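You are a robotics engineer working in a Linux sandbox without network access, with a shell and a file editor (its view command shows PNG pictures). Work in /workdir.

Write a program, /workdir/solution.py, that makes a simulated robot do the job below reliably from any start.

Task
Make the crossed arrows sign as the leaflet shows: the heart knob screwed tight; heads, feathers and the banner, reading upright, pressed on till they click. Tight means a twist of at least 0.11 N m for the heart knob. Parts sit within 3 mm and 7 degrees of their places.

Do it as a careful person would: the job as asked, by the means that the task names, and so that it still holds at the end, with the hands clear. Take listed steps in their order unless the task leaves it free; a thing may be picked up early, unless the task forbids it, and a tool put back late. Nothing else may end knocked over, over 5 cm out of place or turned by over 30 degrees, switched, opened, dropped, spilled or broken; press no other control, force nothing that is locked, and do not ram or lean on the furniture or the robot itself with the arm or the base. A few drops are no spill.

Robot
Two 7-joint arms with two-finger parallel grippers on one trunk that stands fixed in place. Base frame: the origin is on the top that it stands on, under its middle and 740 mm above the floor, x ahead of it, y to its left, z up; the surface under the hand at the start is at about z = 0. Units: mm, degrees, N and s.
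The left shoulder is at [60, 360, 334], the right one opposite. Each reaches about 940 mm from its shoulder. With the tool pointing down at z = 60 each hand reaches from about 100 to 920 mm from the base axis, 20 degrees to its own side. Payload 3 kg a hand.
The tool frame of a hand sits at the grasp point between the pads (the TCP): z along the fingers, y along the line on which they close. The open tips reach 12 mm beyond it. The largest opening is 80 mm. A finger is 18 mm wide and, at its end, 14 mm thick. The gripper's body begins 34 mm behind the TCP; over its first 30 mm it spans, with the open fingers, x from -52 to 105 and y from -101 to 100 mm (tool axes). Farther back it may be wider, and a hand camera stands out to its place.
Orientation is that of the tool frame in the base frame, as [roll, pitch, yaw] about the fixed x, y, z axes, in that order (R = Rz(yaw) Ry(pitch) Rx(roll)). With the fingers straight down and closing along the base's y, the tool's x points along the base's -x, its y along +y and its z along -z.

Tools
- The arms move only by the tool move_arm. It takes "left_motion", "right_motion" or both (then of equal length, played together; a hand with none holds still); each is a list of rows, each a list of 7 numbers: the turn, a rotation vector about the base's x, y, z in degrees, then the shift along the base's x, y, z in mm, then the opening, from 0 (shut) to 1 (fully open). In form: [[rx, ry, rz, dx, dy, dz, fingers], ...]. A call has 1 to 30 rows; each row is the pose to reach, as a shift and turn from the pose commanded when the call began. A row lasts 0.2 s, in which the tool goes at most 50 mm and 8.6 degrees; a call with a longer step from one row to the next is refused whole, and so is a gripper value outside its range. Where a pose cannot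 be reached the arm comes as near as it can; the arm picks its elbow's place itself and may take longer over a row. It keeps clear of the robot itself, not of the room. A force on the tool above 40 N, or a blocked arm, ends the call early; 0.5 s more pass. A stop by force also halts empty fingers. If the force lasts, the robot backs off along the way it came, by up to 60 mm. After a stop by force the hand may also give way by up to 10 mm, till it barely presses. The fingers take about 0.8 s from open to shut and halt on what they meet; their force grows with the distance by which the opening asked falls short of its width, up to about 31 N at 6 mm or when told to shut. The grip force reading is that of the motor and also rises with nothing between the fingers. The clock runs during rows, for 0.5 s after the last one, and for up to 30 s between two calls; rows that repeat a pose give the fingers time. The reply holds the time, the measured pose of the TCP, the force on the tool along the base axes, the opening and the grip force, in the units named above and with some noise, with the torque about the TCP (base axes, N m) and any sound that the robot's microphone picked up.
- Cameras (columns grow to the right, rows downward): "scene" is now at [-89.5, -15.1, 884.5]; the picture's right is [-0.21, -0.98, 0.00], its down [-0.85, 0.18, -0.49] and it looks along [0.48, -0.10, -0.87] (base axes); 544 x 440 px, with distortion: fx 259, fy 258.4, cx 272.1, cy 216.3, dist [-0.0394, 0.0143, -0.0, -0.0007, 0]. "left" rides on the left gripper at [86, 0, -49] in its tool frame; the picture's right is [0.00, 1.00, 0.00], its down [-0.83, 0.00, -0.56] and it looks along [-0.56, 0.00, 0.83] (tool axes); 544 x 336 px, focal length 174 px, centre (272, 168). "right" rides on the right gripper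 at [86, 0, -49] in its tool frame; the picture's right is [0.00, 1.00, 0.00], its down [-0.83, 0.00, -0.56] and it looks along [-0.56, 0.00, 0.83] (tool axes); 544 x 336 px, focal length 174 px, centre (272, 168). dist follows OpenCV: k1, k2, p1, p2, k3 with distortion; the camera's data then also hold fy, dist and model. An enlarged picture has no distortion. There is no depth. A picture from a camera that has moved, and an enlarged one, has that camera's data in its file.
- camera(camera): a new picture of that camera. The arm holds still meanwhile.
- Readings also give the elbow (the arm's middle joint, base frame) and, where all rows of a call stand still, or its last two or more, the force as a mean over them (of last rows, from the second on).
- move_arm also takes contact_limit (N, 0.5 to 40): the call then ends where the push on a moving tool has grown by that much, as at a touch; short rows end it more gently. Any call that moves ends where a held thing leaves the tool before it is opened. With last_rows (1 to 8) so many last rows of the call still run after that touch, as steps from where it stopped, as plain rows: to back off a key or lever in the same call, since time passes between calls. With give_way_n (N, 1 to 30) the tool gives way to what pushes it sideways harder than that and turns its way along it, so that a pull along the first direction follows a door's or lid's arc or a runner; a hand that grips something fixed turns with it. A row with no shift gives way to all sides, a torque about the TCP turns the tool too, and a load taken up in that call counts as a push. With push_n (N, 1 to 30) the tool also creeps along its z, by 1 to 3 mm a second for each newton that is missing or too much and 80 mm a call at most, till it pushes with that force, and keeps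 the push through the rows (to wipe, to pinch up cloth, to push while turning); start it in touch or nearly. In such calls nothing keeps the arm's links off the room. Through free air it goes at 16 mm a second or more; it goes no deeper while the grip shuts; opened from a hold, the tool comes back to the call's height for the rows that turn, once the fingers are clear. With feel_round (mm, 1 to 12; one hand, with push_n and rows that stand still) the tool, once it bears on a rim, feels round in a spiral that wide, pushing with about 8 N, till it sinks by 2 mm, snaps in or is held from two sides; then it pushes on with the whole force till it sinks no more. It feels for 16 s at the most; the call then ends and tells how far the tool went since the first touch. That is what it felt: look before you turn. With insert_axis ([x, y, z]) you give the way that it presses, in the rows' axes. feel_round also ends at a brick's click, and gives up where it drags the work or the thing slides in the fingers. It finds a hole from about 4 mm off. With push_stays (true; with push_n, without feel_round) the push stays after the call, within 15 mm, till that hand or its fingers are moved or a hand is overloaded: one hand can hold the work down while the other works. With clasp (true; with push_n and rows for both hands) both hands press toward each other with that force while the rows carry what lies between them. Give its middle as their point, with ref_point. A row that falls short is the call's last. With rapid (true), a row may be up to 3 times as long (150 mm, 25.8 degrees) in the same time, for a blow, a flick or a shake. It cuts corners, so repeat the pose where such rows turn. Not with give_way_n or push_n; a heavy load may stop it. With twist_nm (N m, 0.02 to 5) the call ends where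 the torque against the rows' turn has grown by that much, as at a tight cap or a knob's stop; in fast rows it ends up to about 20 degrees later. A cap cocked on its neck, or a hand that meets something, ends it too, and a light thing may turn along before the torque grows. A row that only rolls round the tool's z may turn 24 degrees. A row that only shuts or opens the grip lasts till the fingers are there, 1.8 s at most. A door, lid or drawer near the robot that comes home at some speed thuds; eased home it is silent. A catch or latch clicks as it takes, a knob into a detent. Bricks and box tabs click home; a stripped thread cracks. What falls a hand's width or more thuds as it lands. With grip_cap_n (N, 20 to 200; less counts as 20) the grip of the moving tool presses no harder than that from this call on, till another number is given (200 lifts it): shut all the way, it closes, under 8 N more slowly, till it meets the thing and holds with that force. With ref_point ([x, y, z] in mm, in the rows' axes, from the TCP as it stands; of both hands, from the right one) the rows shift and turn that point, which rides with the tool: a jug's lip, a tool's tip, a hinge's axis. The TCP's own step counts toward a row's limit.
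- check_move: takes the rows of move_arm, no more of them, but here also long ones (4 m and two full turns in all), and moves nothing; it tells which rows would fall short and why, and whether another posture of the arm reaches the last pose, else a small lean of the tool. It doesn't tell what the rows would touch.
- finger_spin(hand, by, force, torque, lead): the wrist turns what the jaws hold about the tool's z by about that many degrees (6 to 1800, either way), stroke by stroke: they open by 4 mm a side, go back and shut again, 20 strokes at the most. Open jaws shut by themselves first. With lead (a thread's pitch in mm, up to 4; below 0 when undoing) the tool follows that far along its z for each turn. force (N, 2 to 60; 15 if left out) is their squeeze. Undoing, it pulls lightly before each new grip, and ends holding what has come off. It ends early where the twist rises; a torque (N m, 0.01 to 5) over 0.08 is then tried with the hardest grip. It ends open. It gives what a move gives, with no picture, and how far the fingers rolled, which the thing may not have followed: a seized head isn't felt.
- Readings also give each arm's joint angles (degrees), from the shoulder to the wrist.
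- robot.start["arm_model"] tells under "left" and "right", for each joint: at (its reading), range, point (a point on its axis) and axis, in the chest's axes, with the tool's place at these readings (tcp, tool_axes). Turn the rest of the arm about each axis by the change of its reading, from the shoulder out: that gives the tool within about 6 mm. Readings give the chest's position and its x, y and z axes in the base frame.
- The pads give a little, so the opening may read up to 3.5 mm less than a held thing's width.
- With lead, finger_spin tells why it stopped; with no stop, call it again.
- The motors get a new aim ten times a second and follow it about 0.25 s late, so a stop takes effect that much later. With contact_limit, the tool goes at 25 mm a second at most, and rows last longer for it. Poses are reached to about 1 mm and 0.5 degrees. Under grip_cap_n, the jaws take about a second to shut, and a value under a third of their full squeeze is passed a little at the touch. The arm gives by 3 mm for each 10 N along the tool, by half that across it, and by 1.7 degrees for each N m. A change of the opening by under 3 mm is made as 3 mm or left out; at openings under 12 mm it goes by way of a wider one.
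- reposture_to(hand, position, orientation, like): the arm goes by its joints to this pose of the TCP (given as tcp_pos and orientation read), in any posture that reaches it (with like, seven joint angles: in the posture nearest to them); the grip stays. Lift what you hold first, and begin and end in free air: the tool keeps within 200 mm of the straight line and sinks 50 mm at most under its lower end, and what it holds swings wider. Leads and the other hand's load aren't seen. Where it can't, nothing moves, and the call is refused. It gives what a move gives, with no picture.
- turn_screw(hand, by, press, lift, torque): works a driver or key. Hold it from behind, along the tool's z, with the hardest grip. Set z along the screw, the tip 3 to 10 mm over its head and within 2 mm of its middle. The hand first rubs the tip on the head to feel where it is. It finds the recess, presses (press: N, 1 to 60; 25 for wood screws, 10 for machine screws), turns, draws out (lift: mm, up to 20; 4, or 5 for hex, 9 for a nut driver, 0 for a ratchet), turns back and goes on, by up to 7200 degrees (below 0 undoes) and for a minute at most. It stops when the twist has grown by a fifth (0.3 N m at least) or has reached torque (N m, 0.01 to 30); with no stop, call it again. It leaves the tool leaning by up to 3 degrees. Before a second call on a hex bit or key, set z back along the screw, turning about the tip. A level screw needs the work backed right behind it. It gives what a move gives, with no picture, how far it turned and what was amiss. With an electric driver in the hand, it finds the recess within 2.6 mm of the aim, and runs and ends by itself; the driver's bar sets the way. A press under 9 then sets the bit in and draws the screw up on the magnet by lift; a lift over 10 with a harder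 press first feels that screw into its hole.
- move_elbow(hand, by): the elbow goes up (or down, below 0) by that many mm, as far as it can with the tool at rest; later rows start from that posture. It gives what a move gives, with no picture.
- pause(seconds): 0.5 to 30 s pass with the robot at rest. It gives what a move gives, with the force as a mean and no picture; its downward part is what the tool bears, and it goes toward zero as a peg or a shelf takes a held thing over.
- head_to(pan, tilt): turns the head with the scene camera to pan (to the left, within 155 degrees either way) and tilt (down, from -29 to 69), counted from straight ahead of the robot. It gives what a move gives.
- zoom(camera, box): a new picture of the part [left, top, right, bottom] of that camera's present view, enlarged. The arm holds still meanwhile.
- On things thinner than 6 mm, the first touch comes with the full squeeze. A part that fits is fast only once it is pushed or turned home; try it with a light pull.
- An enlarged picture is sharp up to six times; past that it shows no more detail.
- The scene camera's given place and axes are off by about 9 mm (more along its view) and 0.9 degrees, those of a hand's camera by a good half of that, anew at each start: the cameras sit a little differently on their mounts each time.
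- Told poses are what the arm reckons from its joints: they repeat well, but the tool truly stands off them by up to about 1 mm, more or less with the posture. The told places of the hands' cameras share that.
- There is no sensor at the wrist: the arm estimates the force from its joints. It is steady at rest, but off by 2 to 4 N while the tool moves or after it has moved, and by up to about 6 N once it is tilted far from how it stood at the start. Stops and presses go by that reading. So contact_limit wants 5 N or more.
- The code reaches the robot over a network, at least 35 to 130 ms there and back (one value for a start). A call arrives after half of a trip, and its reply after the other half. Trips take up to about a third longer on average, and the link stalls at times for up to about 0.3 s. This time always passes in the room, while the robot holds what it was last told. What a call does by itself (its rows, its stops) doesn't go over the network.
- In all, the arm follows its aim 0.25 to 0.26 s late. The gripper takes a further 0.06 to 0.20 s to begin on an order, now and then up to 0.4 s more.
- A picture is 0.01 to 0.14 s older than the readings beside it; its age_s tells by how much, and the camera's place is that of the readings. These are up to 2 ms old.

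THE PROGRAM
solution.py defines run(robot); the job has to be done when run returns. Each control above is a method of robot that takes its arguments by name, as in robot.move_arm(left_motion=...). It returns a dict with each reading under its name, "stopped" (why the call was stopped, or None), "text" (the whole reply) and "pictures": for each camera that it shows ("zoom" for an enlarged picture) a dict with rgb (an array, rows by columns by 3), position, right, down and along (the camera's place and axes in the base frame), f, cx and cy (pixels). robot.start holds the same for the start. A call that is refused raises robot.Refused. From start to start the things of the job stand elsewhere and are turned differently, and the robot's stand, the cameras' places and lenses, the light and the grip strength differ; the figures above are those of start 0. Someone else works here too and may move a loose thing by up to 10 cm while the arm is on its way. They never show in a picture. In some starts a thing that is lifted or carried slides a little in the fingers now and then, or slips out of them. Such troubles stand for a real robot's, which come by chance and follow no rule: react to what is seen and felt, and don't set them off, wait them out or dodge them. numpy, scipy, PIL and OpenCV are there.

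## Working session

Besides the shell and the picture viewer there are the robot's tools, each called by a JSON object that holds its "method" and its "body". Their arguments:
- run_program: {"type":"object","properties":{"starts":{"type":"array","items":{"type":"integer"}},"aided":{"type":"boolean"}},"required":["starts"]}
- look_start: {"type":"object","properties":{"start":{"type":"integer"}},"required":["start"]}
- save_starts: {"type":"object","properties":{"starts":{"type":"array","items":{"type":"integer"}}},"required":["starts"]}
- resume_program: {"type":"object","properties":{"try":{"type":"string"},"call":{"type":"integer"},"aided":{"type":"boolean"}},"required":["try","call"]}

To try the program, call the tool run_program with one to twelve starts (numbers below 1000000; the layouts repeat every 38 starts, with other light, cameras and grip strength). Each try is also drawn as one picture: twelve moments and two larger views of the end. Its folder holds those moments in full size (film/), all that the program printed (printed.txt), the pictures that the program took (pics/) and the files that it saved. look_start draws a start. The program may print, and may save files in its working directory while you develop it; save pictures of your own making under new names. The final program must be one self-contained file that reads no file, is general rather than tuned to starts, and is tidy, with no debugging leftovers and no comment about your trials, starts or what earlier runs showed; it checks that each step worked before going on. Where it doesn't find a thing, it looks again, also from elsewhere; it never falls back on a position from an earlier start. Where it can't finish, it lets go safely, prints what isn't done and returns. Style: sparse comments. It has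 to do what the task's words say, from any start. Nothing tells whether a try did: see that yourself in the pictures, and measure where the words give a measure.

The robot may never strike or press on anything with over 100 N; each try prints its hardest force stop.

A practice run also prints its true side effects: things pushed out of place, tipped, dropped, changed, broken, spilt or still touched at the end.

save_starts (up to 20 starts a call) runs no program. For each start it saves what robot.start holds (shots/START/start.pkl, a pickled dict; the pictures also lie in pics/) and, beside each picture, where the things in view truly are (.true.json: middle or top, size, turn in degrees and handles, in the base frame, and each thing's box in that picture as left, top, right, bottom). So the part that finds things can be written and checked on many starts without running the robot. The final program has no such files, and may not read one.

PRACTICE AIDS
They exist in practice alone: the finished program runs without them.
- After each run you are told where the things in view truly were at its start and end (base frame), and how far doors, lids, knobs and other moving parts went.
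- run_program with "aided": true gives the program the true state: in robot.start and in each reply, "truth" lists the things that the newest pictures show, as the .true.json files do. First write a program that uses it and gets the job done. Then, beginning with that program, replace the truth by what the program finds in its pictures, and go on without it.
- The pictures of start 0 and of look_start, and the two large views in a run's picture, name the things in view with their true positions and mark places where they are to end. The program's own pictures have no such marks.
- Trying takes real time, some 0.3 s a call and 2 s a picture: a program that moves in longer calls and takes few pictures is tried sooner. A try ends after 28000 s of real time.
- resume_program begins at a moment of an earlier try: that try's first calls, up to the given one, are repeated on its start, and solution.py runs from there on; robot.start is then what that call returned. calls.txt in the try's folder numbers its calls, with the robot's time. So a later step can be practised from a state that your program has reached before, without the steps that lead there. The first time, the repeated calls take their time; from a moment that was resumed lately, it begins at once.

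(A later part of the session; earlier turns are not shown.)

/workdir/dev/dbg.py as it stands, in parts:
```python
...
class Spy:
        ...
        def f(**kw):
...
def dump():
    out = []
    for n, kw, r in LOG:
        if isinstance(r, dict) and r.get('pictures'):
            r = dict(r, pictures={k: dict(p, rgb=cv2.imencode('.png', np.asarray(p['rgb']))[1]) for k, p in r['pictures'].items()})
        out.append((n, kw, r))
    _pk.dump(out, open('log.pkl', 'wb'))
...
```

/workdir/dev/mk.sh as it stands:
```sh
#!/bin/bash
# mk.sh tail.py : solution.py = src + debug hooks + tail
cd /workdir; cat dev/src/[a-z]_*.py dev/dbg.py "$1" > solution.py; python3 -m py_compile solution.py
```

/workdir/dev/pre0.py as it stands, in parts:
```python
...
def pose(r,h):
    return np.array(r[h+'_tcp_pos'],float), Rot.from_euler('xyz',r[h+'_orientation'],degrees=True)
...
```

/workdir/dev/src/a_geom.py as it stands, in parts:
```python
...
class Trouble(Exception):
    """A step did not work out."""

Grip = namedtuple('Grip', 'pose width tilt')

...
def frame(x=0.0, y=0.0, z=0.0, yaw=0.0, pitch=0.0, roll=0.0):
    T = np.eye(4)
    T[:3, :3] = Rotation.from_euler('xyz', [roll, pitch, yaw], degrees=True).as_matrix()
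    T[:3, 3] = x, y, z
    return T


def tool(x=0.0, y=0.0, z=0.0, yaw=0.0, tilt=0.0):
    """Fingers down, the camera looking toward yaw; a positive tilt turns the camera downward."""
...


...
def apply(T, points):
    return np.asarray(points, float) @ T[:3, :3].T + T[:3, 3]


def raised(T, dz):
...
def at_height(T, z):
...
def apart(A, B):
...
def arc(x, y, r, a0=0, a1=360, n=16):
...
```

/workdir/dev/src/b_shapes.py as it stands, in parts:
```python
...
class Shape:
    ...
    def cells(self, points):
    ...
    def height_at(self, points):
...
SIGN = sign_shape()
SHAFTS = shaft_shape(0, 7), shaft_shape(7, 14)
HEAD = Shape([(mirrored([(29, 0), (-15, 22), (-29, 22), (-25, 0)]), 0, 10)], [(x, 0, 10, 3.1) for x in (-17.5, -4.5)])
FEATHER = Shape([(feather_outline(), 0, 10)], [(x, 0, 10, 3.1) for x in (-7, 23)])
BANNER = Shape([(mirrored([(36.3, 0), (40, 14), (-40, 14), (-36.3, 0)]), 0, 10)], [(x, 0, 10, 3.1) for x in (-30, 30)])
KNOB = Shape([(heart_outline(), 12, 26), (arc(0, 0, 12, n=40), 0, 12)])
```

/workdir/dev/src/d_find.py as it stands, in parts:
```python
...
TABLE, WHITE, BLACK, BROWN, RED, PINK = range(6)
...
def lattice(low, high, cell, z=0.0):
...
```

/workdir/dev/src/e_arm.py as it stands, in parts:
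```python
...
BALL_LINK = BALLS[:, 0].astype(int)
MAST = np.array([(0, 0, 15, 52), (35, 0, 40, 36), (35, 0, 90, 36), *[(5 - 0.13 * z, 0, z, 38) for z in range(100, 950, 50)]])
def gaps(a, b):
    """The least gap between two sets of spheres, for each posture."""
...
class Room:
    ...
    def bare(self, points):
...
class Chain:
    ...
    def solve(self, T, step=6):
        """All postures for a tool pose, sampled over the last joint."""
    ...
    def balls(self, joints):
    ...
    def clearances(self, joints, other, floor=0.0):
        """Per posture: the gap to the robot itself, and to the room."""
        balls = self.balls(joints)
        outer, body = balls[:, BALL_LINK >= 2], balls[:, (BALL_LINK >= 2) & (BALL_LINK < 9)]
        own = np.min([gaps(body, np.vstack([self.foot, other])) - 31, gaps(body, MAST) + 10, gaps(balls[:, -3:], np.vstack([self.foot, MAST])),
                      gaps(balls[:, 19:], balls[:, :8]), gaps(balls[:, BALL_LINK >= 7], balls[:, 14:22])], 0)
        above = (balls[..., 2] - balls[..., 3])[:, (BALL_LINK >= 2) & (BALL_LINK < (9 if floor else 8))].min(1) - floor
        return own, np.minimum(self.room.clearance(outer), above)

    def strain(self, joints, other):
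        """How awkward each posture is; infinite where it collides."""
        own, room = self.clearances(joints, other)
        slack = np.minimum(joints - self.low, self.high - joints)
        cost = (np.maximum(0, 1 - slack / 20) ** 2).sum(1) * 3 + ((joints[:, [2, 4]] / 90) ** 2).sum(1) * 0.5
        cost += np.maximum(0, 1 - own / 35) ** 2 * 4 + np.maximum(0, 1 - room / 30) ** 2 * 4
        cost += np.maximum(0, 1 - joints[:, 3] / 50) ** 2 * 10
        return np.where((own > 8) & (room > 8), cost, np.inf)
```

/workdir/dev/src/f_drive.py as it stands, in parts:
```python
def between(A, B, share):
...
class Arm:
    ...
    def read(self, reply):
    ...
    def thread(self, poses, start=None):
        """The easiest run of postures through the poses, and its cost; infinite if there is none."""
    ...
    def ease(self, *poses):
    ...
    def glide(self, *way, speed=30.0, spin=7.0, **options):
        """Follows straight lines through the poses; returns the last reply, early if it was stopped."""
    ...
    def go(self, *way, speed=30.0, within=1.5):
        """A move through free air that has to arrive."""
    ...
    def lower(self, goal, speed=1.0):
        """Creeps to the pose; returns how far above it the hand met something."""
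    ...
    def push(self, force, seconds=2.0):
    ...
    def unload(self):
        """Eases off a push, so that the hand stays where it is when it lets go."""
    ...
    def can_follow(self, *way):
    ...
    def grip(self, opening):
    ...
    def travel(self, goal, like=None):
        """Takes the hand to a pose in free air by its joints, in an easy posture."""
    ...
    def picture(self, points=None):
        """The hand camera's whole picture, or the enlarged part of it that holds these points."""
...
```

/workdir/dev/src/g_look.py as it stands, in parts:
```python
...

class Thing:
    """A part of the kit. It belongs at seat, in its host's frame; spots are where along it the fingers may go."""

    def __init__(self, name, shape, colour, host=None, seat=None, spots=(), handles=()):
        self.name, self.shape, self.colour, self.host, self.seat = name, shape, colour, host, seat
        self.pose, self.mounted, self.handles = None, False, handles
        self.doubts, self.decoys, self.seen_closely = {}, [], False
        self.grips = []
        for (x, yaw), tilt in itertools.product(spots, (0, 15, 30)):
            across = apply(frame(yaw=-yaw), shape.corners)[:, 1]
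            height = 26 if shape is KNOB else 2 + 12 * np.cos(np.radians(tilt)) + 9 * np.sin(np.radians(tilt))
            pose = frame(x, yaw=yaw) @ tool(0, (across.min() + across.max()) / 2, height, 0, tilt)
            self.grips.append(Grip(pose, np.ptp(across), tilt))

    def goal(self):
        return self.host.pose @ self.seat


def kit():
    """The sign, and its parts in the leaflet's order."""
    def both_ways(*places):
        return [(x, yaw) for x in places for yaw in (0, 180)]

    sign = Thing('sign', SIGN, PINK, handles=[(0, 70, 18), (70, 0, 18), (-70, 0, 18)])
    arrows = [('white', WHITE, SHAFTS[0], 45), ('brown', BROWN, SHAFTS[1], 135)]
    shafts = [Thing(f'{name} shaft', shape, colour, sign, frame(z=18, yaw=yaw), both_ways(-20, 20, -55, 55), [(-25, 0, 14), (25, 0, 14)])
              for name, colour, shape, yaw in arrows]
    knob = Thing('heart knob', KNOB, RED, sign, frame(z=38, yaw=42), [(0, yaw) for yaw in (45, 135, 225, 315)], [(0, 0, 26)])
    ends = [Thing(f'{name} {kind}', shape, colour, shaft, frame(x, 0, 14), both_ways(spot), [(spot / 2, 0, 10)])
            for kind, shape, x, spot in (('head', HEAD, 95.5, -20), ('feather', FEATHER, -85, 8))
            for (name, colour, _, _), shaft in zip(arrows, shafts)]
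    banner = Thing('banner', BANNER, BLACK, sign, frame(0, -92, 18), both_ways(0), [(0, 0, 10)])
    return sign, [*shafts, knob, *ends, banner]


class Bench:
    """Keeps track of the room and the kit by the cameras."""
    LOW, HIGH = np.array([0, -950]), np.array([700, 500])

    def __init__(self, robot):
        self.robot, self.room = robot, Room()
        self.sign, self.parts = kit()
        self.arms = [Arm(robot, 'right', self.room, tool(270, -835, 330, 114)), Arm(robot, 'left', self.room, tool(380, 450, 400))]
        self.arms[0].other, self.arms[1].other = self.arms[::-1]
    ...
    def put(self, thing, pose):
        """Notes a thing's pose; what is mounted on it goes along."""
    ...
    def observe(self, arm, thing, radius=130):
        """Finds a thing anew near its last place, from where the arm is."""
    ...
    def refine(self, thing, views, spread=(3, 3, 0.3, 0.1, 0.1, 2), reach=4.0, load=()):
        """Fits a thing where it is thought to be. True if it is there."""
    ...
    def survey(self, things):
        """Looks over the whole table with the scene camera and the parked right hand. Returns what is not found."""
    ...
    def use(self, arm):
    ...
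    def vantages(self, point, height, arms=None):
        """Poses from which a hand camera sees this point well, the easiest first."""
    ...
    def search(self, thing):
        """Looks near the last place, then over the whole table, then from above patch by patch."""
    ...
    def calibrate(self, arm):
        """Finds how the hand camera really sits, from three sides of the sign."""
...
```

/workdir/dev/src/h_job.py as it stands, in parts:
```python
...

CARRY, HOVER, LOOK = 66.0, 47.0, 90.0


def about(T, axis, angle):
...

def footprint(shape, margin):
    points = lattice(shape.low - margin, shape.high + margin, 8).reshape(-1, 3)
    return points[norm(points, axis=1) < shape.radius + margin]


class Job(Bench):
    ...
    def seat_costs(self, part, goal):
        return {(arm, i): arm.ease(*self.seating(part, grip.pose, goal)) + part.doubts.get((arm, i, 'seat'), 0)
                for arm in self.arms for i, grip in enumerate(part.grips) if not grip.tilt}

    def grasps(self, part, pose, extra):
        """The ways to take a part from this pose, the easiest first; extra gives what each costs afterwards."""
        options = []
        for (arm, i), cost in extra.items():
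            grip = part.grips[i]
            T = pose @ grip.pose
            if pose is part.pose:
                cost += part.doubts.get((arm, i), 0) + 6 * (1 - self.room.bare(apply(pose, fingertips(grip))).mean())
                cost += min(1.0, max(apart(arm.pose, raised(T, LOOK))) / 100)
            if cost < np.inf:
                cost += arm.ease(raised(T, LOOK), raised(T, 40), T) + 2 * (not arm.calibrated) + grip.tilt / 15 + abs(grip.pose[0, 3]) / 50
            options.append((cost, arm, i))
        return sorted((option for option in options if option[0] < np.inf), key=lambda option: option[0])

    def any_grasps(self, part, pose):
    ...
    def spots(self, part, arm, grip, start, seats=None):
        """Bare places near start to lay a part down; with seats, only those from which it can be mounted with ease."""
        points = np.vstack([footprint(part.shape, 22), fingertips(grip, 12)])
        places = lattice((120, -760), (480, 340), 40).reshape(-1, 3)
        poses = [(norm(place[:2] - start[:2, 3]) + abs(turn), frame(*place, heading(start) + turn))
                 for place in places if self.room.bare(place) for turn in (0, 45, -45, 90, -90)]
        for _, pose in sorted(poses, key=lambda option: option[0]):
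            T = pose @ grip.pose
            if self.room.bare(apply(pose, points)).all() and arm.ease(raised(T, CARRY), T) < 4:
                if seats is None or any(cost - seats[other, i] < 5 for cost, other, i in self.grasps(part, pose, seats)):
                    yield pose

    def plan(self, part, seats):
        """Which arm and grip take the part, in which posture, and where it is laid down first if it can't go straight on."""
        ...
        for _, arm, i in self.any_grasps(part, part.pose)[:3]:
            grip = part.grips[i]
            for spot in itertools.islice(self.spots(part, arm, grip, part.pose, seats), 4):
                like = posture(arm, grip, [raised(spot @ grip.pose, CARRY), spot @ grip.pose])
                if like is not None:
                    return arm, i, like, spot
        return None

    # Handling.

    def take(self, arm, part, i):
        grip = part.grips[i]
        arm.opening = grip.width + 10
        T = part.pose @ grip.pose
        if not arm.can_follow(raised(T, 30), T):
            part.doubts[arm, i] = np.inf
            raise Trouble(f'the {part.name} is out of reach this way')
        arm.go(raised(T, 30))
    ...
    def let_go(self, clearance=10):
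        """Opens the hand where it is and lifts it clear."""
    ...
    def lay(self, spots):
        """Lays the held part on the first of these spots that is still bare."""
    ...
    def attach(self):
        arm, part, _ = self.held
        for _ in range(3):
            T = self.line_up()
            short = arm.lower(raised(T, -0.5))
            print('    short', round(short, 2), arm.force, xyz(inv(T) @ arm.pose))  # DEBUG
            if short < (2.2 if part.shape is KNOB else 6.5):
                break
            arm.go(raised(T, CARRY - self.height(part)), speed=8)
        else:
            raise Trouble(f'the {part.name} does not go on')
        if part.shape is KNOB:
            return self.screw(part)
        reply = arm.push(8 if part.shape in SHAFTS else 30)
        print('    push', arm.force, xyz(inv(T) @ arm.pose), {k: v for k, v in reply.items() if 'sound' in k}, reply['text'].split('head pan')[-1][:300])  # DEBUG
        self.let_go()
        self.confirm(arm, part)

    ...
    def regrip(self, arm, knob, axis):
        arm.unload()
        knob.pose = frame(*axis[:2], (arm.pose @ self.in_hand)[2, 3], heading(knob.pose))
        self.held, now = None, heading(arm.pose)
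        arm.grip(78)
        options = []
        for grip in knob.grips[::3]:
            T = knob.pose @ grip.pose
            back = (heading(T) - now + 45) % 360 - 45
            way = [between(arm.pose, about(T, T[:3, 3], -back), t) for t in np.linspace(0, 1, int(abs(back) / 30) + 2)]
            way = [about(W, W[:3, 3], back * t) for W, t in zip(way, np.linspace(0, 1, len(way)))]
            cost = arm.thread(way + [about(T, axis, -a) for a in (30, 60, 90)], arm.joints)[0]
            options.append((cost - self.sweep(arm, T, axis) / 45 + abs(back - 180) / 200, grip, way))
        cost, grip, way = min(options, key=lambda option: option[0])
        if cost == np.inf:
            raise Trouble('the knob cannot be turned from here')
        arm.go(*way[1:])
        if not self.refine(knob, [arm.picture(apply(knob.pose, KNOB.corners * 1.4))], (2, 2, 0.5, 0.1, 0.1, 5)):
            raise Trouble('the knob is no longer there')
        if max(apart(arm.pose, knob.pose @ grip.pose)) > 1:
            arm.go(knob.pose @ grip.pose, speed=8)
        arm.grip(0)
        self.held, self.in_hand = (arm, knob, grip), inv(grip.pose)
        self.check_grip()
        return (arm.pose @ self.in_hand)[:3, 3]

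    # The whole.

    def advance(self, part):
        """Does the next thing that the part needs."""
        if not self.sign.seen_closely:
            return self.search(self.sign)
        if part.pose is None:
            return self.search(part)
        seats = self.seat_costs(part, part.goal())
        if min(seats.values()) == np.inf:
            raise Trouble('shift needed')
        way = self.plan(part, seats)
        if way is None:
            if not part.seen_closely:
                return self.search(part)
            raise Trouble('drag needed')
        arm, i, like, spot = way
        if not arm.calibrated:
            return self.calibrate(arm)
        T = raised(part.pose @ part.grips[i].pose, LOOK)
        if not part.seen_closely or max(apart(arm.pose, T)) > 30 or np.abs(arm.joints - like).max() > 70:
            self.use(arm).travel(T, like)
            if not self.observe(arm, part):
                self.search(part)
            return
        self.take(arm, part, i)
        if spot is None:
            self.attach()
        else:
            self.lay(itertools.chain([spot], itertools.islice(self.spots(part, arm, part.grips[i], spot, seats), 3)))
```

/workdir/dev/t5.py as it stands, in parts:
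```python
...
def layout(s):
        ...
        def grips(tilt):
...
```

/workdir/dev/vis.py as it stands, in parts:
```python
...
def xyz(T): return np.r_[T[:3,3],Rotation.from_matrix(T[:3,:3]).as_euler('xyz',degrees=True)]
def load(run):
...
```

```bash
cd /workdir
cat > dev/t19.py <<'E'
from t5 import *
class R: pass
def setup(s):
    r=R(); r.start=pickle.load(open(f'/workdir/shots/{s}/start.pkl','rb')); T=layout(s); b=Job(r); room=b.room
    room.wall=(740. if max(t['centre'][0] for t in T.values())>700 or 'light switch rocker' not in T else 690.)-20; room.foot[:]=room.wall
    G=room.GRID; room.table[:]=(G[...,0]>0)&(G[...,0]<room.wall)&(G[...,1]>min(-480,min(t['centre'][1] for n,t in T.items() if n in names)-60))&(G[...,1]<340)
    for n,t in T.items():
        if 'leaflet' in n and 'size' in t:
            m=np.abs(G[0,:,1]-t['centre'][1])<t['size'][0]/2+15; room.foot[m]=t['centre'][0]-t['size'][1]/2-10
    room.table&=G[...,0]<room.foot
    for n,th in zip(names,[b.sign,*b.parts]):
        if n in T:
            th.pose=frame(*T[n]['centre'][:2],0,T[n]['yaw']); th.seen_closely=True
            P=lattice(th.shape.low,th.shape.high,2).reshape(-1,3); P=P[th.shape.height_at(P)>0]
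            room.table[room.cells(*apply(th.pose,P).T[:2])]=False
    for a in b.arms:
        a.calibrated=True; a.pose=a.home; q=a.chain.solve(a.home); a.joints=a.parked=q[a.chain.strain(q,np.array([[0,0,5000,1.]])).argmin()]
    return b,T
def mount(b,p):
    if p.pose is not None:
        P=lattice(p.shape.low,p.shape.high,2).reshape(-1,3); b.room.table[b.room.cells(*apply(p.pose,P).T[:2])]=True
    p.pose=p.goal(); p.mounted=True
if __name__=='__main__':
  for s in map(int,sys.argv[1:]):
    b,T=setup(s); out=[]; t0=time.time()
    for p in b.parts:
        seats=b.seat_costs(p,p.goal()); m=min(seats.values())
        if m==np.inf: out.append('SHIFT')
        elif p.pose is None: out.append('?')
        else:
            w=b.plan(p,seats)
            out.append('DRAG(%d,%d)'%tuple(p.pose[:2,3]) if w is None else w[0].side[0]+('relay%d'%p.grips[w[1]].tilt if w[3] is not None else '')+('!%d'%m if m>4 else ''))
        mount(b,p)
    print(s,'sign',xyz(b.sign.pose)[[0,1,5]].astype(int),' '.join(out),'%.0fs'%(time.time()-t0),flush=True)
E
(python3 dev/t19.py $(seq 0 18) > /tmp/a.txt 2>&1 &  python3 dev/t19.py $(seq 19 37) > /tmp/b.txt 2>&1; wait); cat /tmp/a.txt /tmp/b.txt
```

```text
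0 sign [332 -38 -87] r l r DRAG(196,-312) r l r l 3s
1 sign [364 -92 -90] r l l DRAG(253,-376) r r l r 3s
2 sign [ 342 -309  -91] l r DRAG(163,-485) r lrelay30 l rrelay0 r!5 6s
3 sign [ 381 -510  -85] r r r DRAG(142,-459) DRAG(154,-264) r r r 2s
4 sign [325 -47 -88] DRAG(443,200) l DRAG(185,-368) r r r rrelay30 r 9s
5 sign [368   0   3] r l rrelay30 l r r l r 2s
6 sign [374 -13 -84] r l r l r r l lrelay15 2s
7 sign [ 325 -470  -89] r r r r r r rrelay0 r 5s
8 sign [ 366 -307 -169] l r r r l l rrelay0 r 4s
9 sign [254  21 -91] r l r l r r l SHIFT 2s
10 sign [363 -62 -94] r l lrelay30 r r l l r 3s
11 sign [ 339 -441  -87] DRAG(438,-181) r ? r r lrelay30 r rrelay0 4s
12 sign [314  -1 -92] r l r DRAG(67,-217) r r l lrelay30 3s
13 sign [360  11   3] r l l r DRAG(179,286) r l r 2s
14 sign [391  -8 -92] l l l r r r l lrelay30 3s
15 sign [ 356 -336  -88] l r r ? l l r rrelay0!4 4s
16 sign [ 349 -422   10] r r r r l lrelay0 r r 5s
17 sign [351 -36 -88] r l l r rrelay15 l lrelay30 lrelay15 4s
18 sign [263 -32  78] DRAG(496,30) l l lrelay30 l r lrelay15 l 3s
19 sign [ 344 -394 -104] l r rrelay30 rrelay15 l l r SHIFT 3s
20 sign [ 374 -434  -87] DRAG(179,-392) r r r DRAG(135,-247) l r rrelay0 4s
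21 sign [366 -37   0] r r rrelay0 l r l l l 5s
22 sign [385  15  89] r l lrelay15 l r r l SHIFT 3s
23 sign [ 390 -304  -86] l r r r lrelay30 l r ? 3s
24 sign [ 365 -462  -89] r r r rrelay15 r lrelay15 r rrelay0 4s
25 sign [373   9 -96] r l l l r DRAG(464,229) l r 5s
26 sign [240 -80  -4] l l ? r l l l l 2s
27 sign [ 361 -124  -96] r l r rrelay30 lrelay30 l r r 4s
28 sign [ 330 -417   -8] r r ? r l r r r 4s
29 sign [340  -8 173] r lrelay15 lrelay15 r r r r l 6s
30 sign [ 317 -328   18] l r ? r r l r r 3s
31 sign [322 -35 -87] r DRAG(415,-217) l DRAG(170,-268) rrelay30 r l r 7s
32 sign [ 203 -113  170] r l lrelay30 DRAG(544,-337) l r r l 4s
33 sign [ 338 -236  -88] l r ? r l l ? r 3s
34 sign [ 295 -353  139] l DRAG(506,-523) rrelay0 SHIFT rrelay0 l ? rrelay0 10s
35 sign [ 320 -247  -88] l r r DRAG(160,-456) l lrelay30 rrelay0 ? 5s
36 sign [ 202   88 -167] r rrelay0 l l r r r lrelay0 10s
37 sign [333   9  -8] rrelay30 l r lrelay30 r l rrelay30 l 3s
```

```bash
cd /workdir; python3 - <<'E'
p='dev/src/a_geom.py'; s=open(p).read()
s=s.replace("'pose width tilt'","'pose width tilt mounts'")
open(p,'w').write(s)
p='dev/src/g_look.py'; s=open(p).read()
a=s.index('class Thing'); b=s.index('class Bench')
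s=s[:a]+'''class Thing:
    """A part of the kit. It belongs at seat, in its host's frame.

    Grips are given as (place along it, turn); spare ones and tilted ones only serve to lay it elsewhere.
    """

    def __init__(self, name, shape, colour, host=None, seat=None, grips=(), spare=()):
        self.name, self.shape, self.colour, self.host, self.seat = name, shape, colour, host, seat
        self.pose, self.mounted = None, False
        self.doubts, self.decoys, self.seen_closely = {}, [], False
        self.grips = []
        pad = lattice((-9, -50), (9, 50), 0.2)
        for (x, yaw), half_turn, tilt in itertools.product([*grips, *spare], (0, 180), (0, 15, 30, -15)):
            level = frame(x, yaw=yaw + half_turn)
            across = pad[shape.height_at(apply(level, pad)) > 0][:, 1]
            height = 26 if shape is KNOB else 2 + tip_depth(tilt)
            pose = level @ tool(0, (across.min() + across.max()) / 2, height, 0, tilt)
            self.grips.append(Grip(pose, np.ptp(across) + 0.6, tilt, (x, yaw) in grips and not tilt))

    def goal(self):
        return self.host.pose @ self.seat


def tip_depth(tilt):
    """How far the fingertips reach below the TCP."""
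    return 12 * np.cos(np.radians(tilt)) + 9 * np.sin(np.radians(abs(tilt)))


def kit():
    """The sign, and its parts in the leaflet's order."""
    sign = Thing('sign', SIGN, PINK)
    arrows = [('white', WHITE, SHAFTS[0], 45), ('brown', BROWN, SHAFTS[1], 135)]
    shafts = [Thing(f'{name} shaft', shape, colour, sign, frame(z=18, yaw=yaw), [(-20, 0), (20, 0), (-55, 0), (55, 0)], [(-85, 0), (85, 0)])
              for name, colour, shape, yaw in arrows]
    knob = Thing('heart knob', KNOB, RED, sign, frame(z=38, yaw=32), [(0, 45), (0, 135)], [(0, 0), (0, 90)])
    ends = [Thing(f'{name} {kind}', shape, colour, shaft, frame(x, 0, 14), [(place, 0)], [(0, 90)])
            for kind, shape, x, place in (('head', HEAD, 95.5, -20), ('feather', FEATHER, -85, 8))
            for (name, colour, _, _), shaft in zip(arrows, shafts)]
    banner = Thing('banner', BANNER, BLACK, sign, frame(0, -92, 18), [(0, 0), (-22, 0), (22, 0)])
    return sign, [*shafts, knob, *ends, banner]


'''+s[b:]
open(p,'w').write(s)
p='dev/src/h_job.py'; s=open(p).read()
s=s.replace("in enumerate(part.grips) if not grip.tilt}","in enumerate(part.grips) if grip.mounts}")
s=s.replace("for grip in knob.grips[::3]:","for grip in (grip for grip in knob.grips if grip.mounts):")
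s=s.replace("+ grip.tilt / 15 + abs(grip.pose[0, 3]) / 50","+ abs(grip.tilt) / 15 + abs(grip.pose[0, 3]) / 40")
open(p,'w').write(s)
p='dev/src/e_arm.py'; s=open(p).read()
s=s.replace("gaps(balls[:, -3:], np.vstack([self.foot, MAST])),","gaps(balls[:, -3:], np.vstack([self.foot, MAST])) - 10,")
s=s.replace('''        cost += np.maximum(0, 1 - own / 35) ** 2 * 4 + np.maximum''','''        cost += np.maximum(0, 1 - own / 35) ** 2 * 4 + np.maximum(0, 8 - own) / 2 + np.maximum''')
s=s.replace("np.where((own > 8) & (room > 8), cost, np.inf)","np.where((own > -5) & (room > 8), cost, np.inf)")
open(p,'w').write(s)
E
python3 - <<'E'
import sys; sys.path.insert(0,'/workdir/dev')
from vis import *
s,P=kit()
for p in P[1:4]+P[5:6]+P[7:]: print(p.name,[(xyz(g.pose)[[0,1,5]].round(1).tolist(),round(g.width,1)) for g in p.grips[::8]])
E
(python3 dev/t19.py $(seq 0 18) > /tmp/a.txt 2>&1 &  python3 dev/t19.py $(seq 19 37) > /tmp/b.txt 2>&1; wait); cat /tmp/a.txt /tmp/b.txt | grep "DRAG\|SHIFT\|!"
```

```text
brown shaft [([-20.0, 0.1, 180.0], np.float64(15.6)), ([20.0, 0.1, 180.0], np.float64(15.6)), ([-55.0, 0.1, 180.0], np.float64(15.6)), ([55.0, 0.1, 180.0], np.float64(15.6)), ([-85.0, 0.1, 180.0], np.float64(15.6)), ([85.0, 0.1, 180.0], np.float64(15.6))]
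heart knob [([-3.7, 3.7, -135.0], np.float64(43.4)), ([3.7, 3.7, -45.0], np.float64(43.4)), ([0.0, -1.5, 180.0], np.float64(44.0)), ([0.1, -0.0, -90.0], np.float64(49.6))]
white head [([-20.0, 0.1, 180.0], np.float64(44.0)), ([1.3, -0.0, -90.0], np.float64(55.2))]
white feather [([8.0, 0.1, 180.0], np.float64(44.0)), ([4.5, -0.0, -90.0], np.float64(67.6))]
banner [([0.0, 0.1, 180.0], np.float64(28.0)), ([-22.0, 0.1, 180.0], np.float64(28.0)), ([22.0, 0.1, 180.0], np.float64(28.0))]
3 sign [ 381 -510  -85] r r r DRAG(142,-459) lrelay-15 r r r 3s
4 sign [325 -47 -88] DRAG(443,200) l DRAG(185,-368) r r r rrelay-15 r 9s
18 sign [263 -32  78] DRAG(496,30) l l lrelay-15 l r l l 3s
22 sign [385  15  89] r l l l r r l SHIFT 3s
25 sign [373   9 -96] r l l l r DRAG(464,229) l r 4s
31 sign [322 -35 -87] r DRAG(415,-217) l lrelay-15 r r l r 8s
34 sign [ 295 -353  139] l DRAG(506,-523) rrelay0 SHIFT rrelay0 l ? r 11s
```

```bash
cd /workdir; python3 - <<'E'
import sys; sys.path.insert(0,'/workdir/dev')
from t19 import *
for s,k in ((3,3),(4,0),(4,2),(18,0),(25,5),(31,1),(34,1)):
    b,T=setup(s)
    for p in b.parts[:k]: mount(b,p)
    p=b.parts[k]; seats=b.seat_costs(p,p.goal()); G=b.any_grasps(p,p.pose)
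    print(s,p.name,xyz(p.pose)[[0,1,5]],[(n,t['centre'][1],t['centre'][0]-t['size'][1]/2) for n,t in T.items() if 'leaflet' in n],'seat',round(min(seats.values()),1),[(round(c,1),a.side[0],xyz(p.grips[i].pose)[0].round(),p.grips[i].tilt,len(list(itertools.islice(b.spots(p,a,p.grips[i],p.pose,seats),4)))) for c,a,i in G[:4]])
E
```

```text
3 white head [ 142. -459.   42.] [('leaflet', 255.0, 535.5)] seat 0.0 []
4 white shaft [443. 200. -82.] [('leaflet', -65.0, 485.5)] seat 0.0 [(np.float64(1.5), 'r', np.float64(-20.0), 0, 4), (np.float64(1.5), 'l', np.float64(-20.0), 0, 4), (np.float64(1.9), 'l', np.float64(-20.0), 0, 4), (np.float64(2.0), 'r', np.float64(-20.0), 0, 4)]
4 heart knob [ 185. -368.  -63.] [('leaflet', -65.0, 485.5)] seat 0.2 []
18 white shaft [496.  30. -91.] [('leaflet', -15.0, 535.5)] seat 0.0 []
25 white feather [464. 229. -18.] [('leaflet', -7.0, 529.5)] seat 0.0 [(np.float64(1.2), 'r', np.float64(8.0), 0, 4), (np.float64(1.2), 'l', np.float64(8.0), 0, 4), (np.float64(2.2), 'r', np.float64(8.0), -15, 4), (np.float64(2.3), 'l', np.float64(8.0), -15, 4)]
31 brown shaft [ 415. -217.    7.] [('leaflet', 32.0, 515.5)] seat 0.0 [(np.float64(1.5), 'l', np.float64(20.0), 0, 4), (np.float64(1.5), 'l', np.float64(-20.0), 0, 4), (np.float64(1.5), 'l', np.float64(-20.0), 0, 4), (np.float64(1.5), 'r', np.float64(20.0), 0, 4)]
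34 brown shaft [ 506. -523.   92.] [('leaflet', -315.0, 535.5)] seat 0.0 [(np.float64(2.4), 'r', np.float64(-55.0), 0, 4), (np.float64(2.4), 'r', np.float64(-55.0), 0, 4), (np.float64(3.1), 'r', np.float64(-85.0), 0, 4), (np.float64(3.1), 'r', np.float64(-85.0), 0, 4)]
```

```bash
cd /workdir; python3 - <<'E'
p='dev/src/e_arm.py'; s=open(p).read()
s=s.replace('''        outer, body = balls[:, BALL_LINK >= 2], balls[:, (BALL_LINK >= 2) & (BALL_LINK < 9)]
''','''        outer, body = balls[:, BALL_LINK >= 2], balls[:, (BALL_LINK >= 2) & (BALL_LINK < 9)]
        outer[:, -3:, 2] = outer[:, -3:, 2].clip(70)
''')
open(p,'w').write(s)
p='dev/src/g_look.py'; s=open(p).read()
s=s.replace('''    Grips are given as (place along it, turn); spare ones and tilted ones only serve to lay it elsewhere.
    """

    def __init__(self, name, shape, colour, host=None, seat=None, grips=(), spare=()):
        self.name, self.shape, self.colour, self.host, self.seat = name, shape, colour, host, seat
''','''    Grips are given as (place along it, turn); spare ones and tilted ones only serve to lay it elsewhere.
    Handles are places on its top where fingertips can press.
    """

    def __init__(self, name, shape, colour, handles, host=None, seat=None, grips=(), spare=()):
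        self.name, self.shape, self.colour, self.host, self.seat = name, shape, colour, host, seat
        self.handles = np.c_[handles, shape.height_at(np.array(handles))]
''')
s=s.replace("(0, 180), (0, 15, 30, -15)):","(0, 180), (0, 15, 30, -15, -30)):")
a=s.index("    sign = Thing('sign'"); b=s.index("    return sign, [*shafts")
s=s[:a]+'''    sign = Thing('sign', SIGN, PINK, arc(0, 0, 85, n=4))
    arrows = [('white', WHITE, SHAFTS[0], 45), ('brown', BROWN, SHAFTS[1], 135)]
    shafts = [Thing(f'{name} shaft', shape, colour, [(-25, 0), (25, 0), (50, 0)], sign, frame(z=18, yaw=yaw),
                    [(-20, 0), (20, 0), (-55, 0), (55, 0)], [(-85, 0), (85, 0)]) for name, colour, shape, yaw in arrows]
    knob = Thing('heart knob', KNOB, RED, [(0, 0)], sign, frame(z=38, yaw=32), [(0, 45), (0, 135)], [(0, 0), (0, 90)])
    ends = [Thing(f'{name} {kind}', shape, colour, [(-4, 0), (12, 0), (-16, 10), (-16, -10)], shaft, frame(x, 0, 14), [(place, 0)], [(0, 90)])
            for kind, shape, x, place in (('head', HEAD, 95.5, -20), ('feather', FEATHER, -85, 8))
            for (name, colour, _, _), shaft in zip(arrows, shafts)]
    banner = Thing('banner', BANNER, BLACK, [(0, 0), (-25, 0), (25, 0)], sign, frame(0, -92, 18), [(0, 0), (-22, 0), (22, 0)])
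'''+s[b:]
open(p,'w').write(s)

p='dev/src/h_job.py'; s=open(p).read()
s=s.replace('''CARRY, HOVER, LOOK = 66.0, 47.0, 90.0
''','''CARRY, HOVER, LOOK = 66.0, 47.0, 90.0
UNDERSIDE = [(x, y, -35) for x in (-20, 20) for y in range(-100, 101, 25)] + [(x, y, -49) for x in (-52, 80, 95, 111) for y in (-14, 14)]
''')
s=s.replace('''def footprint(shape, margin):
    points = lattice(shape.low - margin, shape.high + margin, 8).reshape(-1, 3)
    return points[norm(points, axis=1) < shape.radius + margin]
''','''def covers(shape, margin, points):
    within = (points[..., :2] > shape.low - margin) & (points[..., :2] < shape.high + margin)
    return within.all(-1) & (norm(points[..., :2], axis=-1) < shape.radius + margin)


def footprint(shape, margin):
    points = lattice(shape.low - margin + 1, shape.high + margin, 6)
    return points[covers(shape, margin, points)]
''')
s=s.replace("+ part.doubts.get((arm, i, 'seat'), 0)","+ self.sign.doubts.get((part, arm, i), 0)")
s=s.replace('''    def grasps(self, part, pose, extra):''','''    def cramped(self, T):
        """Whether a tilted hand hangs low over something."""
        low = apply(T, UNDERSIDE)
        over_sign = norm(low[:, :2] - self.sign.pose[:2, 3], axis=1) < 135
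        return ((low[:, 2] < 28) & ~self.room.bare(low) | (low[:, 2] < 45) & over_sign).any()

    def grasps(self, part, pose, extra):''')
s=s.replace('''            if cost < np.inf:
                cost += arm.ease(raised(T, LOOK), raised(T, 40), T) + 2 * (not arm.calibrated) + abs(grip.tilt) / 15 + abs(grip.pose[0, 3]) / 40
            options.append((cost, arm, i))
''','''            if cost < np.inf and not self.cramped(T):
                cost += arm.ease(T, raised(T, 40), raised(T, LOOK)) + 2 * (not arm.calibrated)
                options.append((cost + abs(grip.tilt) / 15 + abs(grip.pose[0, 3]) / 40, arm, i))
''')
s=s.replace("if self.room.bare(apply(pose, points)).all() and arm.ease","if self.room.bare(apply(pose, points)).all() and not self.cramped(T) and arm.ease")
s=s.replace('''    # Handling.
''','''    def presses(self, thing, *shifts):
        """The ways to set the shut fingertips on a thing and go along with these shifts, the easiest first."""
        options = []
        tilts = (0,) if thing.shape in (SIGN, KNOB) or thing.mounted else (0, -15, 30)
        for arm, (i, handle), yaw, tilt in itertools.product(self.arms, enumerate(thing.handles), range(0, 360, 30), tilts):
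            edge = 9 * np.sign(tilt) * np.cos(np.radians(tilt)) - 12 * np.sin(np.radians(tilt))
            local = frame(*handle, yaw) @ tool(-edge, 0, tip_depth(tilt), 0, tilt)
            T = thing.pose @ local
            way = [T, *[shift @ T for shift in shifts]]
            if not any(map(self.cramped, way)):
                cost = arm.ease(*way[::-1], raised(T, 40), raised(T, LOOK)) + 2 * (not arm.calibrated) + abs(tilt) / 8
                options.append((cost + thing.doubts.get((arm, i, yaw, tilt), 0) + norm(handle[:2]) / 30, (arm, i, yaw, tilt), local))
        return sorted((option for option in options if option[0] < np.inf), key=lambda option: option[0])

    def shifts(self, thing, cost_at):
        """Short shifts over bare table that bring a thing to an easier place, the best first."""
        options = []
        for length in (30, 45, 70, 100):
            for x, y in arc(0, 0, length, n=12):
                swept = np.vstack([apply(frame(x * t, y * t) @ thing.pose, footprint(thing.shape, 6)) for t in (0.33, 0.67, 1)])
                swept = swept[~covers(thing.shape, 12, apply(inv(thing.pose), swept))]
                if (~self.room.bare(swept)).sum() <= 0.03 * len(swept):
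                    options.append((cost_at(frame(x, y) @ thing.pose) + length / 25, frame(x, y)))
            if any(cost < length / 25 + 3.5 for cost, _ in options):
                break
        return [shift for cost, shift in sorted(options, key=lambda option: option[0]) if cost < min(cost_at(thing.pose), 99)]

    # Handling.

    def drag(self, thing, cost_at):
        """Slides a thing under the shut fingertips to an easier place. False if there is no way to."""
        for shift in self.shifts(thing, cost_at)[:3]:
            for _, key, local in self.presses(thing, between(np.eye(4), shift, 0.5), shift)[:1]:
                arm, T = key[0], thing.pose @ local
                if not arm.calibrated:
                    self.calibrate(arm)
                    return True
                thing.doubts[key] = thing.doubts.get(key, 0) + 3
                like = arm.thread([raised(T, LOOK), raised(T, 40), T, shift @ T])[1]
                self.use(arm).travel(raised(T, LOOK), like and like[0])
                before = thing.pose
                if not self.observe(arm, thing):
                    self.search(thing)
                elif apart(before, thing.pose)[0] < 10:
                    self.slide(arm, thing, thing.pose @ local, shift)
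                return True
        return False

    def slide(self, arm, thing, T, shift):
        arm.opening = 0
        if not arm.can_follow(raised(T, 20), T, shift @ T):
            raise Trouble(f'the {thing.name} is out of reach this way')
        arm.go(raised(T, 20))
        if not self.refine(thing, [arm.picture()]):
            thing.seen_closely = False
            raise Trouble(f'the {thing.name} is no longer there')
        if arm.lower(raised(T, -0.5)) > 3:
            raise Trouble(f'something is in the way over the {thing.name}')
        arm.push(10)
        start = arm.pose
        arm.glide(shift @ start, speed=4, push_n=10)
        print('   slid', thing.name, xyz(shift), xyz(arm.pose) - xyz(start), arm.force)  # DEBUG
        arm.unload()
        self.put(thing, frame(*(arm.pose - start)[:2, 3]) @ thing.pose)
        thing.doubts, thing.seen_closely = {}, False
        arm.glide(raised(arm.pose, LOOK))
        self.observe(arm, thing)
''')
a=s.index("    # The whole.")
s=s[:a]+'''    # The whole.

    def advance(self, part):
        """Does the next thing that the part needs."""
        if not self.sign.seen_closely:
            return self.search(self.sign) if any(arm.calibrated for arm in self.arms) else self.calibrate(self.vantages(self.sign.pose[:2, 3], 190)[0][0])
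        if part.pose is None:
            return self.search(part)
        seats = self.seat_costs(part, part.goal())
        if min(seats.values()) > 7 and self.drag(self.sign, lambda pose: min(self.seat_costs(part, pose @ inv(self.sign.pose) @ part.goal()).values())):
            return
        way = self.plan(part, seats)
        if way is None:
            if not part.seen_closely:
                return self.search(part)
            if min(seats.values()) < np.inf and self.drag(part, lambda pose: min([cost for cost, *_ in self.any_grasps(part, pose)] + [np.inf])):
                return
            raise Trouble(f'the {part.name} or its seat is out of reach')
        arm, i, like, spot = way
        if not arm.calibrated:
            return self.calibrate(arm)
        T = raised(part.pose @ part.grips[i].pose, LOOK)
        if not part.seen_closely or max(apart(arm.pose, T)) > 30 or np.abs(arm.joints - like).max() > 70:
            self.use(arm).travel(T, like)
            if not self.observe(arm, part):
                self.search(part)
            return
        self.take(arm, part, i)
        if spot is None:
            self.sign.doubts[part, arm, i] = self.sign.doubts.get((part, arm, i), 0) + 2.5
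            self.attach()
        else:
            self.lay(itertools.chain([spot], itertools.islice(self.spots(part, arm, part.grips[i], spot, seats), 3)))

    def recover(self):
        """Frees the hands after a step went wrong: what is held is laid down on bare table."""
        if self.held:
            arm, part, grip = self.held
            if arm.width > grip.width - 8 and arm.pose[2, 3] > grip.pose[2, 3] + 5 and not part.started:
                try:
                    arm.go(raised(arm.pose, CARRY - (arm.pose @ self.in_hand)[2, 3]), speed=8)
                    self.lay(itertools.islice(self.spots(part, arm, grip, arm.pose @ self.in_hand), 5))
                except Trouble:
                    arm.lower(at_height(arm.pose, grip.pose[2, 3]))
        if self.held:
            self.let_go()
        for arm in self.arms:
            if arm.pose[2, 3] < LOOK:
                arm.unload()
                arm.glide(at_height(arm.pose, LOOK + 14), speed=10)

    def complete(self, part):
        """Works on a part till it is on; gives up after several setbacks."""
        setbacks = 0
        for _ in range(40):
            try:
                self.advance(part)
            except (Trouble, self.robot.Refused) as trouble:
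                print(f'Setback: {trouble}.')
                _tb.print_exc(limit=-2, file=_sys.stdout)  # DEBUG
                setbacks += 1
                self.recover()
            if part.mounted or setbacks > 7:
                break
        return part.mounted
'''
open(p,'w').write(s)
p='dev/src/g_look.py'; s=open(p).read()
s=s.replace("self.pose, self.mounted = None, False","self.pose, self.started, self.mounted = None, False, False")
open(p,'w').write(s)
E
cat > dev/x8.py <<'E'
import sys as _sys, io as _io
def run(robot):
    robot=Spy(robot); b=Job(robot); out=_sys.stdout; buf=_io.StringIO(); _sys.stdout=buf
    try:
        b.survey([b.sign,*b.parts])
        for p in b.parts:
            print('==',p.name,'call',robot.n)
            if not b.complete(p): break
    except Exception: _tb.print_exc(limit=-3,file=buf)
    _sys.stdout=out; open('trace.txt','w').write(buf.getvalue()); print([p.name for p in b.parts if not p.mounted])
    dump()
E
python3 - <<'E'
import sys; sys.path.insert(0,'/workdir/dev')
from t19 import *
for s,k in ((3,3),(4,2),(18,0),(22,7),(34,3),(9,7),(19,7),(2,7)):
    b,T=setup(s); t0=time.time()
    for p in b.parts[:k]: mount(b,p)
    p=b.parts[k]; seats=b.seat_costs(p,p.goal())
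    if min(seats.values())>7: th=b.sign; f=lambda pose: min(b.seat_costs(p,pose@inv(b.sign.pose)@p.goal()).values())
    else: th=p; f=lambda pose: min([c for c,*_ in b.any_grasps(p,pose)]+[np.inf])
    S=b.shifts(th,f)
    print(s,th.name,round(f(th.pose),1),[(x[:2,3].round().tolist(),round(f(x@th.pose),1)) for x in S[:2]],[(round(c,1),k[0].side,k[1:]) for c,k,l in b.presses(th,S[0])[:2]] if S else None,round(time.time()-t0))
E
```

```text
3 white head inf [([15.0, -26.0], np.float64(4.5)), ([-0.0, -30.0], np.float64(4.7))] [(np.float64(8.2), 'right', (3, 60, -15)), (np.float64(8.6), 'right', (3, 90, -15))] 9
4 heart knob 7.2 [([30.0, 0.0], np.float64(2.9)), ([26.0, -15.0], np.float64(2.9))] [] 8
18 white shaft inf [([-45.0, 0.0], np.float64(1.0)), ([-39.0, -23.0], np.float64(2.1))] [(np.float64(0.9), 'right', (1, 90, 0)), (np.float64(0.9), 'left', (1, 90, 0))] 15
22 sign inf [([-30.0, 0.0], np.float64(0.1)), ([-26.0, -15.0], np.float64(0.3))] [(np.float64(2.8), 'right', (0, 270, 0)), (np.float64(2.8), 'right', (0, 240, 0))] 4
34 sign inf [([30.0, 0.0], np.float64(3.4)), ([26.0, 15.0], np.float64(3.6))] [(np.float64(2.8), 'left', (3, 330, 0)), (np.float64(2.8), 'left', (3, 0, 0))] 2
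9 banner 1.0 [] None 10
19 banner 1.0 [] None 8
2 banner 2.5 [([15.0, -26.0], np.float64(1.0)), ([26.0, -15.0], np.float64(1.0))] [(np.float64(1.4), 'right', (0, 210, 0)), (np.float64(1.4), 'right', (0, 240, 0))] 20
```

```bash
cd /workdir; python3 - <<'E'
p='dev/dbg.py'; s=open(p).read()
s=s.replace('''            return r
''','''            for k in r:
                if any(w in k for w in ('sound', 'hear', 'mic')): print('   SOUND', s.n, k, r[k])
            for line in r.get('text', '').splitlines():
                if any(w in line.lower() for w in ('click', 'thud', 'crack', 'sound', 'heard')): print('   TEXT', s.n, line[:160])
            return r
''')
open(p,'w').write(s)
p='dev/src/h_job.py'; s=open(p).read()
s=s.replace("""xyz(inv(T) @ arm.pose), {k: v for k, v in reply.items() if 'sound' in k}, reply['text'].split('head pan')[-1][:300])  # DEBUG""","""xyz(inv(T) @ arm.pose))  # DEBUG""")
open(p,'w').write(s)
E
dev/mk.sh dev/x8.py
```

```text
(no output)
```

{"method": "run_program", "body": {"starts": [0,3,18,22]}}

```text
start 0: the program ran to its end; ended at 650 s after 401 calls; force stops 0; side effects: none; picture: runs/027_start0/film.png
truly, at the start (base frame, mm): round sign middle [332.0, -38.0, 21.0], turned -87.0 degrees; white arrow shaft middle [290.0, 140.0, 12.0], turned -166.0 degrees; brown arrow shaft middle [332.0, -218.0, 12.0], turned 2.0 degrees; white arrow head middle [196.0, -312.0, 5.0], turned -54.0 degrees; white arrow feather middle [543.0, 300.0, 5.0], turned -99.0 degrees; brown arrow head middle [256.0, 288.0, 5.0], turned 144.0 degrees; brown arrow feather middle [325.0, -429.0, 5.0], turned 17.0 degrees; heart knob middle [628.0, -403.0, 13.0], turned -134.0 degrees; word banner middle [343.0, -339.0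, 5.0], turned 26.0 degrees; leaflet middle [628.0, -63.0, 133.0], turned -90.0 degrees; light switch rocker middle [734.0, -500.0, 453.0], turned to 7.0 degrees (shut -7.0, open 7.0)
truly, at the end (base frame, mm): round sign middle [317.0, -14.0, 21.0], turned -87.0 degrees; white arrow shaft middle [317.0, -14.0, 30.0], turned -42.0 degrees; brown arrow shaft middle [317.0, -14.0, 29.0], turned 48.0 degrees; white arrow head middle [400.0, -240.0, 5.0], turned -42.0 degrees; brown arrow head middle [256.0, 288.0, 5.0], turned 144.0 degrees; brown arrow feather middle [325.0, -429.0, 5.0], turned 17.0 degrees; heart knob middle [315.0, -14.0, 45.0], turned -87.0 degrees; word banner middle [343.0, -339.0, 5.0], turned 26.0 degrees; leaflet middle [628.0, -63.0, 133.0], turned -90.0 degrees
truly, parts that move: light switch rocker turns from -7 (shut) to 7 (open) degrees: 7 at the start, 7 to 7 on the way, 7 at the end
['white head', 'brown head', 'white feather', 'brown feather', 'banner']

start 3: the program ran to its end; ended at 695 s after 765 calls; force stops 0; side effects: none; picture: runs/027_start3/film.png
truly, at the start (base frame, mm): round sign middle [381.0, -510.0, 21.0], turned -85.0 degrees; white arrow shaft middle [358.0, -322.0, 12.0], turned -15.0 degrees; brown arrow shaft middle [88.0, -645.0, 12.0], turned -111.0 degrees; white arrow head middle [142.0, -459.0, 5.0], turned 42.0 degrees; white arrow feather middle [310.0, -202.0, 5.0], turned 146.0 degrees; brown arrow head middle [154.0, -264.0, 5.0], turned -112.0 degrees; brown arrow feather middle [189.0, -806.0, 5.0], turned -54.0 degrees; heart knob middle [378.0, -777.0, 13.0], turned 139.0 degrees; word banner middle [250.0, -712.0, 5.0], turned -179.0 degrees; red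 short wedge block middle [422.0, -67.0, 9.0], turned -3.0 degrees; pink long wedge block middle [428.0, 6.0, 9.0], turned 4.0 degrees; white square block middle [428.0, 77.0, 9.0], turned -176.0 degrees; pink slim slant block middle [283.0, -69.0, 9.0], turned 4.0 degrees; leaflet middle [632.0, 255.0, 133.0], turned -90.0 degrees; red square block middle [283.0, 4.0, 9.0], turned -178.0 degrees
truly, at the end (base frame, mm): round sign middle [381.0, -510.0, 21.0], turned -85.0 degrees; white arrow shaft middle [381.0, -510.0, 30.0], turned -40.0 degrees; brown arrow shaft middle [88.0, -645.0, 12.0], turned -111.0 degrees; white arrow feather middle [310.0, -202.0, 5.0], turned 146.0 degrees; brown arrow head middle [154.0, -264.0, 5.0], turned -112.0 degrees; word banner middle [250.0, -712.0, 5.0], turned -179.0 degrees; leaflet middle [632.0, -515.0, 133.0], turned -90.0 degrees; pink long wedge block middle [428.0, 431.0, 9.0], turned 177.0 degrees; pink slim slant block middle [428.0, 506.0, 9.0], turned 177.0 degrees; red short wedge block middle [276.0, 504.0, 9.0], turned -178.0 degrees; teal wide slant block middle [428.0, 579.0, 9.0], turned 2.0 degrees; quilt frame middle [358.0, 255.0, 18.0], turned -90.0 degrees; leaflet middle [632.0, 255.0, 133.0], turned -90.0 degrees
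['white shaft', 'brown shaft', 'heart knob', 'white head', 'brown head', 'white feather', 'brown feather', 'banner']

start 18: the program ran to its end; ended at 184 s after 158 calls; force stops 0; side effects: none; picture: runs/027_start18/film.png
truly, at the start (base frame, mm): round sign middle [263.0, -32.0, 21.0], turned 78.0 degrees; white arrow shaft middle [496.0, 30.0, 12.0], turned -91.0 degrees; brown arrow shaft middle [461.0, -248.0, 12.0], turned -102.0 degrees; white arrow head middle [164.0, -231.0, 5.0], turned -157.0 degrees; white arrow feather middle [257.0, 204.0, 5.0], turned -178.0 degrees; brown arrow head middle [427.0, 276.0, 5.0], turned 90.0 degrees; brown arrow feather middle [265.0, -312.0, 5.0], turned -140.0 degrees; heart knob middle [306.0, -398.0, 13.0], turned 175.0 degrees; word banner middle [348.0, -247.0, 5.0], turned -98.0 degrees; leaflet middle [632.0, -15.0, 133.0], turned -90.0 degrees; light switch rocker middle [734.0, -450.0, 453.0], turned to 7.0 degrees (shut -7.0, open 7.0)
truly, at the end (base frame, mm): round sign middle [263.0, -31.0, 21.0], turned 78.0 degrees; white arrow shaft middle [263.0, -32.0, 30.0], turned 123.0 degrees; brown arrow shaft middle [263.0, -32.0, 30.0], turned -147.0 degrees; white arrow head middle [164.0, -231.0, 5.0], turned -157.0 degrees; white arrow feather middle [257.0, 204.0, 5.0], turned -178.0 degrees; brown arrow feather middle [265.0, -312.0, 5.0], turned -140.0 degrees; heart knob middle [306.0, -398.0, 13.0], turned 175.0 degrees; word banner middle [348.0, -247.0, 5.0], turned -98.0 degrees; light switch rocker middle [734.0, -450.0, 453.0], turned to 7.0 degrees (shut -7.0, open 7.0); leaflet middle [633.0, -15.0, 133.0], turned -90.0 degrees
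truly, parts that move: light switch rocker turns from -7 (shut) to 7 (open) degrees: 7 at the start, 7 to 7 on the way, 7 at the end
['heart knob', 'white head', 'brown head', 'white feather', 'brown feather', 'banner']

start 22: the program ran to its end; ended at 159 s after 137 calls; force stops 0; side effects: none; picture: runs/027_start22/film.png
truly, at the start (base frame, mm): round sign middle [385.0, 15.0, 21.0], turned 89.0 degrees; white arrow shaft middle [412.0, 180.0, 12.0], turned 8.0 degrees; brown arrow shaft middle [276.0, -191.0, 12.0], turned 166.0 degrees; white arrow head middle [180.0, -33.0, 5.0], turned 150.0 degrees; white arrow feather middle [455.0, 309.0, 5.0], turned 145.0 degrees; brown arrow head middle [347.0, 275.0, 5.0], turned 25.0 degrees; brown arrow feather middle [460.0, -303.0, 5.0], turned 146.0 degrees; heart knob middle [263.0, -351.0, 13.0], turned -93.0 degrees; word banner middle [370.0, -382.0, 5.0], turned -179.0 degrees; leaflet middle [627.0, -8.0, 133.0], turned -89.0 degrees; light switch rocker middle [734.0, -450.0, 453.0], turned to 7.0 degrees (shut -7.0, open 7.0); red short wedge block middle [422.0, 433.0, 9.0], turned -3.0 degrees
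truly, at the end (base frame, mm): round sign middle [385.0, 15.0, 21.0], turned 89.0 degrees; white arrow shaft middle [384.0, 15.0, 30.0], turned 133.0 degrees; brown arrow shaft middle [385.0, 15.0, 30.0], turned -137.0 degrees; white arrow head middle [180.0, -33.0, 5.0], turned 150.0 degrees; white arrow feather middle [455.0, 309.0, 5.0], turned 145.0 degrees; brown arrow head middle [347.0, 275.0, 5.0], turned 25.0 degrees; brown arrow feather middle [460.0, -303.0, 5.0], turned 146.0 degrees; heart knob middle [263.0, -351.0, 13.0], turned -93.0 degrees; word banner middle [370.0, -382.0, 5.0], turned -179.0 degrees; leaflet middle [627.0, -8.0, 133.0], turned -89.0 degrees
truly, parts that move: light switch rocker turns from -7 (shut) to 7 (open) degrees: 7 at the start, 7 to 7 on the way, 7 at the end
['heart knob', 'white head', 'brown head', 'white feather', 'brown feather', 'banner']
```

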